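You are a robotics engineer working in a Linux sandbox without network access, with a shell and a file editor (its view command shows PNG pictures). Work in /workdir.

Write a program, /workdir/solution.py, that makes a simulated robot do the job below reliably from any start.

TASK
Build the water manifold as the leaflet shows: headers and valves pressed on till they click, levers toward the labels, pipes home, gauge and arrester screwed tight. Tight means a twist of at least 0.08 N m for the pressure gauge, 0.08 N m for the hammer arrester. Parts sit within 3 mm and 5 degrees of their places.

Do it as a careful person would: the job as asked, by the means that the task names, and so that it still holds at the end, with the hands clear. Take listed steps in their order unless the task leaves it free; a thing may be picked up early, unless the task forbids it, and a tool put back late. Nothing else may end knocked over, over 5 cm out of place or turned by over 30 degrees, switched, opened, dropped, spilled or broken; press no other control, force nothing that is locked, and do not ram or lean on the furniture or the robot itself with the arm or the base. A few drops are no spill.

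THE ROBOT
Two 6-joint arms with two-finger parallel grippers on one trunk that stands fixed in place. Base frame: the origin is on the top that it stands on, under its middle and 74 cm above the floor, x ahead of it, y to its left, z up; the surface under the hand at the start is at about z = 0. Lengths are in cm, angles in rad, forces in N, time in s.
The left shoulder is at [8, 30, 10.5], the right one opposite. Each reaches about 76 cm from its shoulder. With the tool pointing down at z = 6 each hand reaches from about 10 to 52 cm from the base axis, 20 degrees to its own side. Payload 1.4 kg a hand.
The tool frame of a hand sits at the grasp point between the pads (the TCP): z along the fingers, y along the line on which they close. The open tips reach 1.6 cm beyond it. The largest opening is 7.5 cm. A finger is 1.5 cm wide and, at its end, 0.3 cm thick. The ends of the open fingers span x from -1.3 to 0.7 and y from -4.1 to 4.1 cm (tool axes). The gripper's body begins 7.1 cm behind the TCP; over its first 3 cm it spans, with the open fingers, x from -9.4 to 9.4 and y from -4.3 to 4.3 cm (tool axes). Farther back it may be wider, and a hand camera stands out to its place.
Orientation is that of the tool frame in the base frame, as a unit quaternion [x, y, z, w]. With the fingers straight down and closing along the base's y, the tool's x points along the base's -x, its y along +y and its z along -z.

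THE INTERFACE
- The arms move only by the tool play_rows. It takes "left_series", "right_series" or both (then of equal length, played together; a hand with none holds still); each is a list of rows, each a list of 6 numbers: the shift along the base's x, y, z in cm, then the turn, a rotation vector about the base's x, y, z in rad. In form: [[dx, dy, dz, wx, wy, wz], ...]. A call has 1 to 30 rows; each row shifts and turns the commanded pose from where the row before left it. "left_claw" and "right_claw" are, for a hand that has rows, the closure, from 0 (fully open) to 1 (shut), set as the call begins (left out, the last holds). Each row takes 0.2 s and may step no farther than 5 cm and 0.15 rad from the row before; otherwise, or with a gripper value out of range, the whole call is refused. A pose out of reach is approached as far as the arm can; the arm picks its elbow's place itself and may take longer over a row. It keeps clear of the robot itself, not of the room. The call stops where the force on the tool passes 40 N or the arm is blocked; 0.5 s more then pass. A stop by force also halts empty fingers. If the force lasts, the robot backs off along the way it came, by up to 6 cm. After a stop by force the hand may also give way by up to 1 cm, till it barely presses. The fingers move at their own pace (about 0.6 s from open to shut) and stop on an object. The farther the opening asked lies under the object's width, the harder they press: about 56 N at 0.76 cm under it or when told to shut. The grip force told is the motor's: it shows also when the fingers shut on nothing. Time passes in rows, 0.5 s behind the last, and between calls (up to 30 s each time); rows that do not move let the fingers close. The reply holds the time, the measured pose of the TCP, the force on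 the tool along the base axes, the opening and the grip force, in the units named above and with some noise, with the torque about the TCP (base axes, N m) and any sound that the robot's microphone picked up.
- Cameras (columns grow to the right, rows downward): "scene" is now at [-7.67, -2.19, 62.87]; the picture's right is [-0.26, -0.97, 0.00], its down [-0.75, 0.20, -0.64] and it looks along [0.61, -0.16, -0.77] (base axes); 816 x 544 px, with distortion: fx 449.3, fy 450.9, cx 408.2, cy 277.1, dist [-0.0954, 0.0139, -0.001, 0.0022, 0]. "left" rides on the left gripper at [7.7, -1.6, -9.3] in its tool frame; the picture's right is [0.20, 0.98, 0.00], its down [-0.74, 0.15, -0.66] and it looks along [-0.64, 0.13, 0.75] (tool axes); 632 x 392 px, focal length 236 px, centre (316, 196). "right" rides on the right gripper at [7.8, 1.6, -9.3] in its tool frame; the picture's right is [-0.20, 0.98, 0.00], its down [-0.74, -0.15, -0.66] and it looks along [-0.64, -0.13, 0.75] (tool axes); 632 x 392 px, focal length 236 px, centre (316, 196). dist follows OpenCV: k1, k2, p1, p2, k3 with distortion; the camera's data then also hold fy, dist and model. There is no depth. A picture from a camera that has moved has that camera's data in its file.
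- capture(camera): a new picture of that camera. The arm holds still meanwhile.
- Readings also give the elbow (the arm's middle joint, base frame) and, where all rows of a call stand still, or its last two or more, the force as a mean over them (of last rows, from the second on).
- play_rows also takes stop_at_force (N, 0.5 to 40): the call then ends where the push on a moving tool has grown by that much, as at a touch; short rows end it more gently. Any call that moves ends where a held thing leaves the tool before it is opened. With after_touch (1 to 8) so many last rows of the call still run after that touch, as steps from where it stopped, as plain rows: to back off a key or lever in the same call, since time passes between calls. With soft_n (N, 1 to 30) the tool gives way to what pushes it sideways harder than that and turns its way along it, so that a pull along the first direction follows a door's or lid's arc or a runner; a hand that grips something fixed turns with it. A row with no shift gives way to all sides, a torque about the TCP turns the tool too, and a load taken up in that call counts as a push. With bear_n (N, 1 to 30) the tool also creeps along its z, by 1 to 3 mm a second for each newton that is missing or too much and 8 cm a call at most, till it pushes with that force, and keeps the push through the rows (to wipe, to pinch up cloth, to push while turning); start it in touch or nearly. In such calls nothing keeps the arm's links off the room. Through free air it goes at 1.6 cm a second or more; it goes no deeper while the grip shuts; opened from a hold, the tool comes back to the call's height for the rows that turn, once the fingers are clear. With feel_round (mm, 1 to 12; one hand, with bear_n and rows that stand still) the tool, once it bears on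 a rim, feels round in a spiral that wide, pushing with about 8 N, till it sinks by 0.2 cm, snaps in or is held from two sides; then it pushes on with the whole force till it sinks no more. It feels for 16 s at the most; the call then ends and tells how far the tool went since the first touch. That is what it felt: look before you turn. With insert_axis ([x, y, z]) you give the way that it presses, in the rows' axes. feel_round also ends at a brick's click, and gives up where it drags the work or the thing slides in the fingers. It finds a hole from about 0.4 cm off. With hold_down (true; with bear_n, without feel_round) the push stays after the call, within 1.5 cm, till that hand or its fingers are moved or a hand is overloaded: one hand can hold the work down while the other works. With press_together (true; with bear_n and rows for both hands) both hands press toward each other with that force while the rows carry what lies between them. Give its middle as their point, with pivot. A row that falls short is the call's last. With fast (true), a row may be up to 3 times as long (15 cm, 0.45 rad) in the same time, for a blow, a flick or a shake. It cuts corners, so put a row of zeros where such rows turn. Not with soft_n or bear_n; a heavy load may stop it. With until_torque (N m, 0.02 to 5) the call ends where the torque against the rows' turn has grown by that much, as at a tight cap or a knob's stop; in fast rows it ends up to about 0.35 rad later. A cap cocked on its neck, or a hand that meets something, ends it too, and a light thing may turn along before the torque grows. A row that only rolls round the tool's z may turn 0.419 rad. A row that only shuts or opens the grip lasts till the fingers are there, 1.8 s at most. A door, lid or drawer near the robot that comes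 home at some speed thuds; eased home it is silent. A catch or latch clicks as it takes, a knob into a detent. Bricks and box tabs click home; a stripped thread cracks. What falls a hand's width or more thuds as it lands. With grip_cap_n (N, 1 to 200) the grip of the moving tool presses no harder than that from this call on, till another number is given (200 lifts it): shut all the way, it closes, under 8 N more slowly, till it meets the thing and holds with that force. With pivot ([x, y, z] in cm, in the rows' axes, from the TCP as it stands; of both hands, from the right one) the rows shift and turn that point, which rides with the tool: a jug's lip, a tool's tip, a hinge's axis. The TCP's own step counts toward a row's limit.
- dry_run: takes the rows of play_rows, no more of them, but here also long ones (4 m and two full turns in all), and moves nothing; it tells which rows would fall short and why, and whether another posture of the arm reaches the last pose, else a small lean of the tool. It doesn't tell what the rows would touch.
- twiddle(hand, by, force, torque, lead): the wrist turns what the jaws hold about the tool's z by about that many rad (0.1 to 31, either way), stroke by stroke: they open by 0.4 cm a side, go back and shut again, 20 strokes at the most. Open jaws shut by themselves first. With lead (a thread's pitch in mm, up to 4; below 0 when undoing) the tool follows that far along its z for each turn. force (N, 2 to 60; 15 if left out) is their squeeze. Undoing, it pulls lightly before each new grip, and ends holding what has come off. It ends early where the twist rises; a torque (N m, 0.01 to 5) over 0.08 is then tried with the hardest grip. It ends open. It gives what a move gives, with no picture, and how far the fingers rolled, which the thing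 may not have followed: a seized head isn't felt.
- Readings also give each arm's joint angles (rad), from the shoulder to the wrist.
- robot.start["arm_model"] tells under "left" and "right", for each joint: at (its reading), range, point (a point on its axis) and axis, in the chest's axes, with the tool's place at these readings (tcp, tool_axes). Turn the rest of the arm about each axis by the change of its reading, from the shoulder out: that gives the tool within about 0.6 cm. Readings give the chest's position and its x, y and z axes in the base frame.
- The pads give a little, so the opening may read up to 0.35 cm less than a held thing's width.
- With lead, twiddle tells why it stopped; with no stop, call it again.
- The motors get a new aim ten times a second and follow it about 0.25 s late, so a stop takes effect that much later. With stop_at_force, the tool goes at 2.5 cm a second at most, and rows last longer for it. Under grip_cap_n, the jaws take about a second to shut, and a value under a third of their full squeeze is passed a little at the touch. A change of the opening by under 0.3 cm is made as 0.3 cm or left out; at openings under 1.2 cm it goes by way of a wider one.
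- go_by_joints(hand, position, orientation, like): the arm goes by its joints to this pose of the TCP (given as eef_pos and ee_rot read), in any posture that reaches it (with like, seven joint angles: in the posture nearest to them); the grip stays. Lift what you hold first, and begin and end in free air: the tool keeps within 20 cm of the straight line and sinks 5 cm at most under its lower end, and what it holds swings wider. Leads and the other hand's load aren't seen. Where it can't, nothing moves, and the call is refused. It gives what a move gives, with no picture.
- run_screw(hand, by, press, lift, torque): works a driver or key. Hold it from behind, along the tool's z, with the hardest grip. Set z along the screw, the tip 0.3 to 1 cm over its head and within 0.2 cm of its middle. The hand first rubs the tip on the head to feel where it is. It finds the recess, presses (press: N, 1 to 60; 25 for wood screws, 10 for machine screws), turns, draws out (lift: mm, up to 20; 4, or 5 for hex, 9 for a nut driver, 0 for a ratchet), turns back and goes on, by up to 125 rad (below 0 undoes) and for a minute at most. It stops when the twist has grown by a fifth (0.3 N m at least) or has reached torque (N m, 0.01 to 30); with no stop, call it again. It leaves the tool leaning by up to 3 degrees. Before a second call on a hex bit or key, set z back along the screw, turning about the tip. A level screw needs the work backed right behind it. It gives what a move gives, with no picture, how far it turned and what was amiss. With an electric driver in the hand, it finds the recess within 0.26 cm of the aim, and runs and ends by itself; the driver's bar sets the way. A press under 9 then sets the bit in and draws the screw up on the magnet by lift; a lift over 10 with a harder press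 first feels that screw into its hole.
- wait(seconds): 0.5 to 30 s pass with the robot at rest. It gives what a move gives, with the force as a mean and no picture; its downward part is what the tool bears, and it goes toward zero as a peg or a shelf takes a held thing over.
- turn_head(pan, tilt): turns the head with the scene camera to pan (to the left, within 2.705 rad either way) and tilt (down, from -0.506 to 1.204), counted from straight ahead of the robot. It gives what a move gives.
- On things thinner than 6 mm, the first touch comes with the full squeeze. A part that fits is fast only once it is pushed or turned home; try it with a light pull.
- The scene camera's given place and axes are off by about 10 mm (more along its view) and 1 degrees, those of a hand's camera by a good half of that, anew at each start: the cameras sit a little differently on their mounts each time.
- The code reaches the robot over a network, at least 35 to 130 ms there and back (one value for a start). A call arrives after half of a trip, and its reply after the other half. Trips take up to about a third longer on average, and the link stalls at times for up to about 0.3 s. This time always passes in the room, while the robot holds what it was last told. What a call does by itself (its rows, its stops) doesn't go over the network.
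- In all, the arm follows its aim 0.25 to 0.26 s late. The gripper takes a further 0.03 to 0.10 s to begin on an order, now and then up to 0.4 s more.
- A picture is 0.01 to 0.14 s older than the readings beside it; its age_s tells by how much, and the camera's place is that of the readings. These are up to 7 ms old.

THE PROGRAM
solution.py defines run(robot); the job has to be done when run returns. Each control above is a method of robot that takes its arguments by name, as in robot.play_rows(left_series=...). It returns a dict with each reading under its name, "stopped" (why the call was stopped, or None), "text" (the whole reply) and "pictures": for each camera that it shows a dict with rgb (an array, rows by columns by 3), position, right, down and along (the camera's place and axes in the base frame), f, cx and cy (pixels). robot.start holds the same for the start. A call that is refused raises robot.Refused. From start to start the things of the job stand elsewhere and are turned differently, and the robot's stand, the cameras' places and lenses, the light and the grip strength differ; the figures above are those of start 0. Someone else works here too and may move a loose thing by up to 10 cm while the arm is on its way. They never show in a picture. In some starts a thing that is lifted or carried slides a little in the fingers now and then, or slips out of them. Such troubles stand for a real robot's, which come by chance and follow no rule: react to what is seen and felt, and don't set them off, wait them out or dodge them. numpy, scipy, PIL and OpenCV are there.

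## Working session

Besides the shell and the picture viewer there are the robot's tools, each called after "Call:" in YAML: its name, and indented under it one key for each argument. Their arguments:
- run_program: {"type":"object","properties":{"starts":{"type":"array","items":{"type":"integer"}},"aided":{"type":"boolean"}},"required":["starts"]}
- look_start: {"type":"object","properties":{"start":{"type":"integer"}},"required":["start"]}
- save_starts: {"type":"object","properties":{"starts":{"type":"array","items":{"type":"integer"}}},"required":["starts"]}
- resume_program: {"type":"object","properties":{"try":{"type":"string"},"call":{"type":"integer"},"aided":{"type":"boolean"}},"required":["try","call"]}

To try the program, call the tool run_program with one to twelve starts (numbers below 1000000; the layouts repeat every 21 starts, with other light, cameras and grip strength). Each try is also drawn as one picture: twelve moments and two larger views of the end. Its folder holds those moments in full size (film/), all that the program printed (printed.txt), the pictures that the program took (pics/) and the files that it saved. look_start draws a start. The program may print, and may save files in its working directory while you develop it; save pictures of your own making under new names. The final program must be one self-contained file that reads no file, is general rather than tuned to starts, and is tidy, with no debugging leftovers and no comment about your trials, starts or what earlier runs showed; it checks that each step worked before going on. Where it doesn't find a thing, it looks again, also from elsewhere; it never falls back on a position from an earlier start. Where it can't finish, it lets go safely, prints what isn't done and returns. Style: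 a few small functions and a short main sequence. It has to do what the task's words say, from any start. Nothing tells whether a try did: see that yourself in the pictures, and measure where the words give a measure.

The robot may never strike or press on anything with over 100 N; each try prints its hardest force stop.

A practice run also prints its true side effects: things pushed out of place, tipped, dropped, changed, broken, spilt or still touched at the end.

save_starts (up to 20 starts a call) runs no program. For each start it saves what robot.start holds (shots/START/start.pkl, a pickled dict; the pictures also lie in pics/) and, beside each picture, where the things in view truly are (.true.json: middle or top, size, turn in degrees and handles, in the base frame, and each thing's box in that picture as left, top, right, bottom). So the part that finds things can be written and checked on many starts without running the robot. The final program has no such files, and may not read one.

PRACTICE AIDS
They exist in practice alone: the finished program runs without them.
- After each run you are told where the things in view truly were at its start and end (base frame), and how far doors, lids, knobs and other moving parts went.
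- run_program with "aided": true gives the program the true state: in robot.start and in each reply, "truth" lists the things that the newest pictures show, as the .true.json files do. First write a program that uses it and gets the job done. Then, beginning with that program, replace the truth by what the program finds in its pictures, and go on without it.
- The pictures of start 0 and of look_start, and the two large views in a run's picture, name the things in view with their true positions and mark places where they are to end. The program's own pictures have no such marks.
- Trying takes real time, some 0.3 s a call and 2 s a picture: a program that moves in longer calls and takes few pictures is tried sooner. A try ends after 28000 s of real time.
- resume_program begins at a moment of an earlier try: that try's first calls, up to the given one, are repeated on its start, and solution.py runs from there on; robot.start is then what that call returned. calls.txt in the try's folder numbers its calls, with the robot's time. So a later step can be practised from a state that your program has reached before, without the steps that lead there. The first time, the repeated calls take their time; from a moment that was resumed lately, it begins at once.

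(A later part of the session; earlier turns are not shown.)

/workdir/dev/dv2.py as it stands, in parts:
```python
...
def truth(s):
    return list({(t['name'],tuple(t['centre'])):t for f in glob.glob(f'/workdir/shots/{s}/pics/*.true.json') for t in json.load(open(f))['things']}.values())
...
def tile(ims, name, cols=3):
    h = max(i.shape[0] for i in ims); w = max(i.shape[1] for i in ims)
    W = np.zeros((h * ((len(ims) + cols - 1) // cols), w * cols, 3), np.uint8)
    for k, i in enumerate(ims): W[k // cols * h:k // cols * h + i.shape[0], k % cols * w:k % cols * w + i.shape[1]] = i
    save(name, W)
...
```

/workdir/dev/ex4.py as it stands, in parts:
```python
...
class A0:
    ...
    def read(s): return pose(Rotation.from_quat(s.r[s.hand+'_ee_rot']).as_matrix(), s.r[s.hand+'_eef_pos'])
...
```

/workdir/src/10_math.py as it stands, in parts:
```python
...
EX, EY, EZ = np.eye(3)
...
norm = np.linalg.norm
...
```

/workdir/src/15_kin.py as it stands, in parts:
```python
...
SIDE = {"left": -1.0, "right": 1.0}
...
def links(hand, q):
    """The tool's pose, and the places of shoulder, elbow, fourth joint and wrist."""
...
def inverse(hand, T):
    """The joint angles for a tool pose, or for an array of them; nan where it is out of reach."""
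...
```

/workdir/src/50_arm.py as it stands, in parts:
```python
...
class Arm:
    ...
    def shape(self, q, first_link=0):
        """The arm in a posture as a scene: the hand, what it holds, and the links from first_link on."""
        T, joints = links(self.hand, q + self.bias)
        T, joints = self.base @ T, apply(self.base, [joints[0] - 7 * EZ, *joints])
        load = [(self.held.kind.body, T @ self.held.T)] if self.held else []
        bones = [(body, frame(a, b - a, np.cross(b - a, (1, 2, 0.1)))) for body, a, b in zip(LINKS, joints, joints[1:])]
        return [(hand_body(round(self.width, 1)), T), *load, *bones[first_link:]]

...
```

View /workdir/v/a.png

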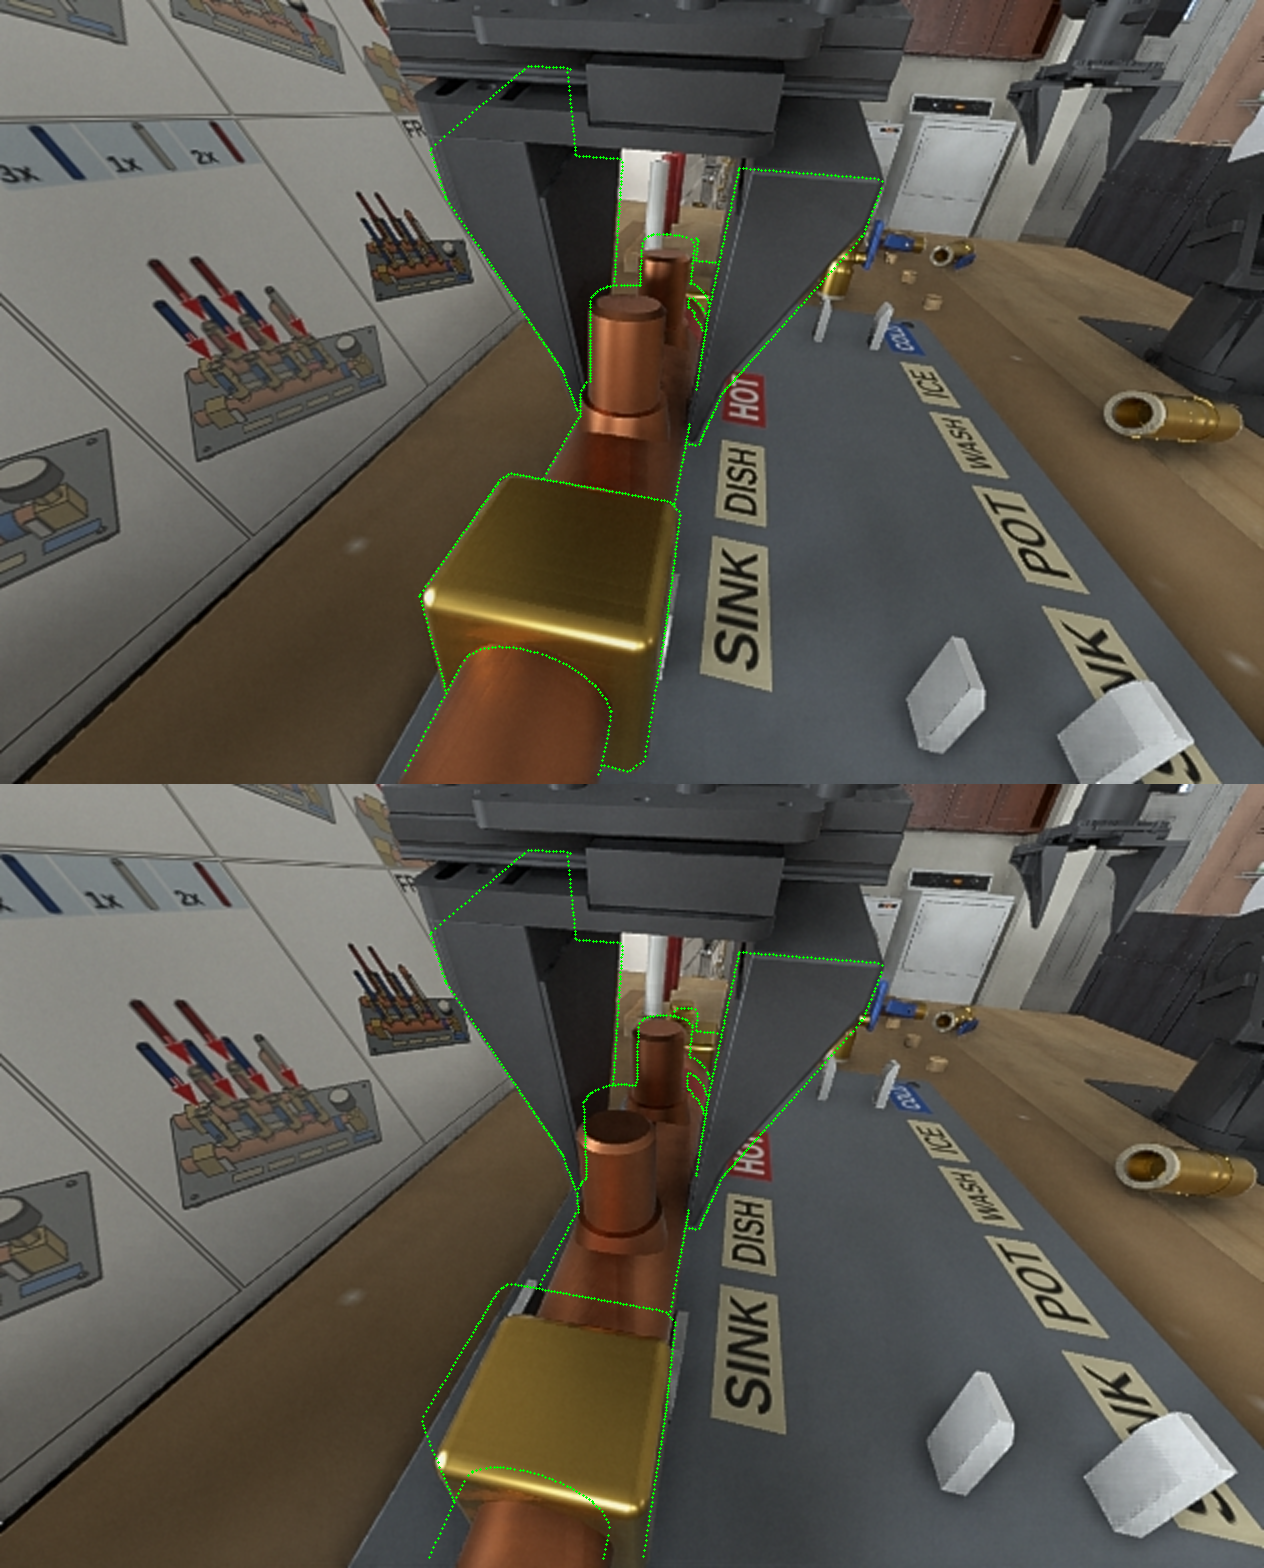

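```bash
cd /workdir; cat > dev/k7.py <<'E'
exec(open('/workdir/dev/dv2.py').read())
from scipy.optimize import minimize
PP=[]
for s in (0,1): PP+=pickle.load(open(f'/workdir/runs/011_start{s}/e1.pkl','rb'))[1]
y=np.array(['body' in t for h,T,t in PP]); Ts=np.array([T for h,T,t in PP]); sg=np.array([SIDE[h] for h,T,t in PP])
J=np.array([links(h,inverse(h,T))[1] for h,T,t in PP]); B=np.c_[6+0*sg,-30*sg,0*sg]
def seg(P,a,b):
    d=(b-a)[:,None]; t=np.clip(((P-a[:,None])*d).sum(2)/(d*d).sum(2),0,1); return norm(P-a[:,None]-t[...,None]*d,axis=2)
def gaps(x):
    S=x[:24].reshape(6,4); r0,h0,r1,mx,mr,px,pr,pz,wr=x[24:]
    c=np.tile(S[:,:3],(len(y),1,1)); c[...,1]*=sg[:,None]
    P=np.einsum('nij,nkj->nki',Ts[:,:3,:3],c)+Ts[:,None,:3,3]; P=np.concatenate([P,J[:,2:]],1); R=np.r_[S[:,3],wr,wr]
    o=np.ones((len(y),1))
    return np.stack([seg(P,B,B+h0*EZ)-R-r0, seg(P,J[:,0],J[:,1])-R-r1, seg(P,o*(mx,0,0),o*(mx,0,60))-R-mr, seg(P,o*(px,-25,pz),o*(px,25,pz))-R-pr],1)
def loss(x,s):
    g=gaps(x).reshape(len(y),-1); m=-s*np.log(np.exp(-g/s).sum(1)+1e-300); return np.log1p(np.exp(np.clip(np.where(y,m,-m)/s,-30,30))).sum()+0.01*((x-x0)**2).sum()
x0=np.r_[0,0,-1,3, -4,3,-8,3, -4,-3,-8,3, 7.7,1.6,-10,3, -4.4,0,-13,4, 2,0,-12,2.5, 5,8,4,-7,4,-5,3,0,4]; x=x0
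for s in (1,0.5,0.25): x=minimize(loss,x,args=(s,),method='L-BFGS-B',options=dict(maxiter=150)).x; m=gaps(x).reshape(len(y),-1).min(1); print(s,(y&(m>0)).sum(),(~y&(m<0)).sum())
np.set_printoptions(precision=1); print(x[:24].reshape(6,4),x[24:])
g=gaps(x); from collections import Counter
print(Counter(tuple(map(int,np.unravel_index(k,g.shape[1:]))) for k in g.reshape(len(y),-1).argmin(1)[y])); print(np.sort(m[y])[-12:],np.sort(m[~y])[:12])
E
time python3 dev/k7.py
```

```text
1 43 9
0.5 23 17
0.25 22 19
[[  0.2   2.3  -2.8   4.1]
 [ -7.8   6.6  -6.7   3.3]
 [ -3.6  -1.6  -6.3   5.5]
 [  8.4   1.3 -10.    2.4]
 [-12.    1.8  -8.9   1.5]
 [  1.   -6.6  -5.6   0.5]] [ 6.7  7.4  2.8 -2.5  0.9  3.2 -0.6  6.  -1. ]
Counter({(0, 0): 26, (0, 3): 24, (3, 0): 21, (0, 2): 20, (3, 2): 17, (2, 1): 17, (3, 1): 12, (1, 3): 11, (0, 5): 9, (2, 4): 7, (2, 2): 6, (2, 3): 5, (3, 3): 2, (0, 1): 1, (1, 5): 1})
[0.2 0.2 0.3 0.5 0.5 0.6 0.6 0.7 0.7 0.8 1.4 1.6] [-1.6 -1.1 -0.8 -0.6 -0.5 -0.4 -0.4 -0.3 -0.2 -0.2 -0.2 -0.2]
real	0m45.725s
user	0m43.103s
sys	0m2.576s
```

```bash
cd /workdir; cat > dev/k8.py <<'E'
exec(open('/workdir/dev/k7.py').read().split('def gaps')[0])
def gaps(x):
    S=np.insert(x[:12].reshape(4,3),1,0,1); h0,r1,mx,mr,px,pr=x[12:]; r0=6.5
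    P=np.einsum('nij,kj->nki',Ts[:,:3,:3],S[:,:3])+Ts[:,None,:3,3]; R=S[:,3]; o=np.ones((len(y),1))
    return np.stack([seg(P,B,B+h0*EZ)-R-r0, seg(P,J[:,0],J[:,1])-R-r1, seg(P,o*(mx,0,0),o*(mx,0,60))-R-mr, seg(P,o*(px,-25,0),o*(px,25,0))-R-pr],1)
def loss(x,s):
    g=gaps(x).reshape(len(y),-1); m=-s*np.log(np.exp(-g/s).sum(1)+1e-300); return (np.where(y,3,1)*np.log1p(np.exp(np.clip(np.where(y,m,-m)/s,-30,30)))).sum()+0.02*((x-x0)**2).sum()
x0=np.r_[0,-2,4, -5,-7,6, 8,-10,2.6, -4.4,-14,4, 7.4,2.8,-2.5,1,3,5.5]; x=x0
for s in (1,0.5,0.3): x=minimize(loss,x,args=(s,),method='L-BFGS-B',options=dict(maxiter=150)).x; m=gaps(x).reshape(len(y),-1).min(1); print(s,(y&(m>0)).sum(),(~y&(m<0)).sum())
np.set_printoptions(precision=1); print(x[:12].reshape(4,3),x[12:])
g=gaps(x); from collections import Counter
print(Counter(tuple(map(int,np.unravel_index(k,g.shape[1:]))) for k in g.reshape(len(y),-1).argmin(1)[y])); print(np.sort(m[y])[-12:],np.sort(m[~y])[:12])
E
time python3 dev/k8.py
```

```text
1 24 46
0.5 17 52
0.3 20 53
[[ -0.5  -2.1   8.4]
 [ -3.3  -7.8  11.5]
 [  7.  -10.4   6.7]
 [ -4.4 -14.    4. ]] [ 0.   0.1  2.2 -4.4 -0.7  1.7]
Counter({(2, 1): 42, (0, 0): 32, (3, 1): 27, (1, 2): 21, (1, 1): 18, (0, 1): 12, (0, 2): 9, (3, 0): 7, (2, 2): 5, (1, 0): 4, (3, 2): 2})
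[0.4 0.4 0.4 0.6 0.6 0.7 0.7 0.9 1.  1.  1.7 1.8] [-4.4 -4.  -3.9 -2.7 -2.5 -2.5 -2.1 -2.  -1.8 -1.8 -1.7 -1.7]
real	0m9.975s
user	0m9.904s
sys	0m0.052s
```

```bash
cd /workdir; python3 - <<'E'
exec(open('/workdir/dev/dv2.py').read())
for s in (1,13):
    for t in truth(s):
        if 'pipe' not in t['name']: print({k:v for k,v in t.items() if 'box' not in k})
E
cat dev/p1.py; cat dev/fake.py
```

```text
{'name': 'cold water header', 'centre': [36.1, 13.5, 3.7], 'size': [31.8, 3.2, 5.6], 'yaw': 0.0, 'tilt': 0, 'foot_top_z': [0.9, 6.5]}
{'name': 'pressure gauge', 'centre': [23.2, 28.1, 3.2], 'size': [5.0, 5.0, 4.6], 'yaw': 112.0, 'tilt': 0, 'foot_top_z': [0.9, 5.5]}
{'name': 'blue lever valve', 'centre': [14.5, -53.8, 1.1], 'size': [2.4, 3.4, 6.8], 'yaw': -149.0, 'tilt': 90, 'foot_top_z': [-0.5, 2.6]}
{'name': 'blue lever valve', 'centre': [14.4, -19.5, 1.1], 'size': [2.4, 3.4, 6.8], 'yaw': -106.0, 'tilt': 90, 'foot_top_z': [-0.5, 2.6]}
{'name': 'blue lever valve', 'centre': [24.8, -50.6, 2.0], 'size': [2.4, 3.4, 6.8], 'yaw': 62.0, 'tilt': 90, 'foot_top_z': [0.4, 3.5]}
{'name': 'blue lever valve', 'centre': [47.4, -30.9, 2.0], 'size': [2.4, 3.4, 6.8], 'yaw': -87.0, 'tilt': 90, 'foot_top_z': [0.4, 3.5]}
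{'name': 'hot water header', 'centre': [36.1, 20.5, 3.7], 'size': [20.8, 3.2, 5.6], 'yaw': 0.0, 'tilt': 0, 'foot_top_z': [0.9, 6.5]}
{'name': 'hammer arrester', 'centre': [47.3, 31.3, 2.2], 'size': [2.5, 2.5, 9.4], 'yaw': -50.0, 'tilt': 90, 'foot_top_z': [0.4, 3.9]}
{'name': 'red lever valve', 'centre': [33.8, -42.4, 2.0], 'size': [2.4, 3.4, 6.8], 'yaw': 133.0, 'tilt': 90, 'foot_top_z': [0.4, 3.5]}
{'name': 'red lever valve', 'centre': [47.1, -57.5, 1.3], 'size': [2.4, 3.4, 6.8], 'yaw': -42.0, 'tilt': 90, 'foot_top_z': [-0.3, 2.9]}
{'name': 'cold water header', 'centre': [39.5, 33.3, 3.7], 'size': [31.8, 3.2, 5.6], 'yaw': 7.0, 'tilt': 0, 'foot_top_z': [0.9, 6.5]}
{'name': 'pressure gauge', 'centre': [19.7, 1.8, 3.2], 'size': [5.0, 5.0, 4.6], 'yaw': -135.0, 'tilt': 0, 'foot_top_z': [0.9, 5.5]}
{'name': 'blue lever valve', 'centre': [22.9, -28.7, 2.0], 'size': [2.4, 3.4, 6.8], 'yaw': -38.0, 'tilt': 90, 'foot_top_z': [0.4, 3.5]}
{'name': 'blue lever valve', 'centre': [18.9, -56.4, 1.1], 'size': [2.4, 3.4, 6.8], 'yaw': -120.0, 'tilt': 90, 'foot_top_z': [-0.5, 2.6]}
{'name': 'blue lever valve', 'centre': [14.4, -32.9, 1.1], 'size': [2.4, 3.4, 6.8], 'yaw': -160.0, 'tilt': 90, 'foot_top_z': [-0.5, 2.6]}
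{'name': 'blue lever valve', 'centre': [34.2, -34.0, 2.0], 'size': [2.4, 3.4, 6.8], 'yaw': -176.0, 'tilt': 90, 'foot_top_z': [0.4, 3.5]}
{'name': 'hot water header', 'centre': [32.0, 22.9, 2.5], 'size': [20.8, 3.2, 5.6], 'yaw': -18.0, 'tilt': 90, 'foot_top_z': [0.9, 4.1]}
{'name': 'hammer arrester', 'centre': [49.6, 22.7, 2.2], 'size': [2.5, 2.5, 9.4], 'yaw': 154.0, 'tilt': 90, 'foot_top_z': [0.4, 3.9]}
{'name': 'red lever valve', 'centre': [37.8, -55.2, 1.7], 'size': [2.4, 3.4, 6.8], 'yaw': -29.0, 'tilt': 101, 'foot_top_z': [-0.3, 3.8]}
{'name': 'red lever valve', 'centre': [34.8, -50.4, 2.0], 'size': [2.4, 3.4, 6.8], 'yaw': -61.0, 'tilt': 90, 'foot_top_z': [0.4, 3.5]}
exec(open('/workdir/dev/dv2.py').read())
def desc(m,part):
    if not m: return 'NONE'
    T=m.start@m.grip.T; G=m.goal@m.grip.T
    return '%s steps %d h%s w%.1f/%.1f tilt %.0f->%.0f to %s up%.0f cost %.1f'%(m.arm.hand,m.steps,np.round(m.grip.middle,1),m.width,m.release,angle(T[:3,2],-EZ)/DEG,angle(G[:3,2],-EZ)/DEG,m.goal[:3,3].round(0),m.goal[2,2],m.cost)
if __name__=='__main__':
  for k in KINDS[:5]+KINDS[6:7]: t0=time.time(); print(k.name,len(grips(k)),round(time.time()-t0,1),end='; ')
  for s in sys.argv[1:]:
    X=load_view(rundir(9,s)+'/view032.pkl'); b=X.b
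    for a in b.arms: a.told=forward(a.hand,PARKED[a.hand])
    b.loose=[]
    for n in (5,14,16,17,27,28,29,30,31,32):
        Y=load_view(rundir(9,s)+'/view%03d.pkl'%n); c=None if n==5 else apply(Y.arm.pose,(-1,0,12))
        update(b,Y.v,Y.hid,(lambda p:np.ones(len(p),bool)) if n==5 else (lambda p:norm(p[:,:2]-c[:2],axis=1)<12))
    print('\nstart',s)
    for seat in SEATS:
        c=[p for p in b.loose if p.kind is seat.kind]
        if not c: print(' no',seat.kind.name); b.add(seat); continue
        part=c[0]
        for i in range(4):
            t0=time.time(); m=plan(b,part,seat); print(' ',seat.kind.name[:12],part.place.round(0),desc(m,part),'cpu %.1f'%(time.time()-t0))
            if not m or m.final: break
            part.T=m.goal
        b.loose.remove(part); b.add(seat)
"""offline smoke test: ideal robot, start pictures only"""
import pickle,sys,os
os.makedirs('/tmp/fk',exist_ok=True); os.chdir('/tmp/fk'); exec(open('/workdir/solution.py').read())
class Fake:
    class Refused(Exception): pass
    def __init__(s,n):
        s.start=pickle.load(open(f'/workdir/shots/{n}/start.pkl','rb')); s.r=dict(s.start,stopped=None,text='')
        s.T={h:pose(Rotation.from_quat(s.r[h+'_ee_rot']).as_matrix(),s.r[h+'_eef_pos']) for h in SIDE}; s.M={h:inv(s.T[h])@View(s.start['pictures'][h]).T for h in SIDE}
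    def out(s):
        for h in SIDE: s.r[h+'_eef_pos']=s.T[h][:3,3]; s.r[h+'_ee_rot']=Rotation.from_matrix(s.T[h][:3,:3]).as_quat()
        return dict(s.r)
    def go_by_joints(s,hand,position,orientation): s.T[hand]=pose(Rotation.from_quat(orientation).as_matrix(),position); return s.out()
    def play_rows(s,**k):
        for h in SIDE:
            for r in k.get(h+'_series',[]): s.T[h]=pose(rot(r[3:])@s.T[h][:3,:3],s.T[h][:3,3]+r[:3]); s.r['time']+=.2
        s.r['time']+=.5; return s.out()
    def turn_head(s,**k): return s.out()
    def capture(s,camera):
        p=dict(s.start['pictures'][camera])
        if camera!='scene': C=s.T[camera]@s.M[camera]; p.update(position=C[:3,3],right=C[:3,0],down=C[:3,1],along=C[:3,2])
        return dict(pictures={camera:p},text='')
run(Fake(int(sys.argv[1])))
```

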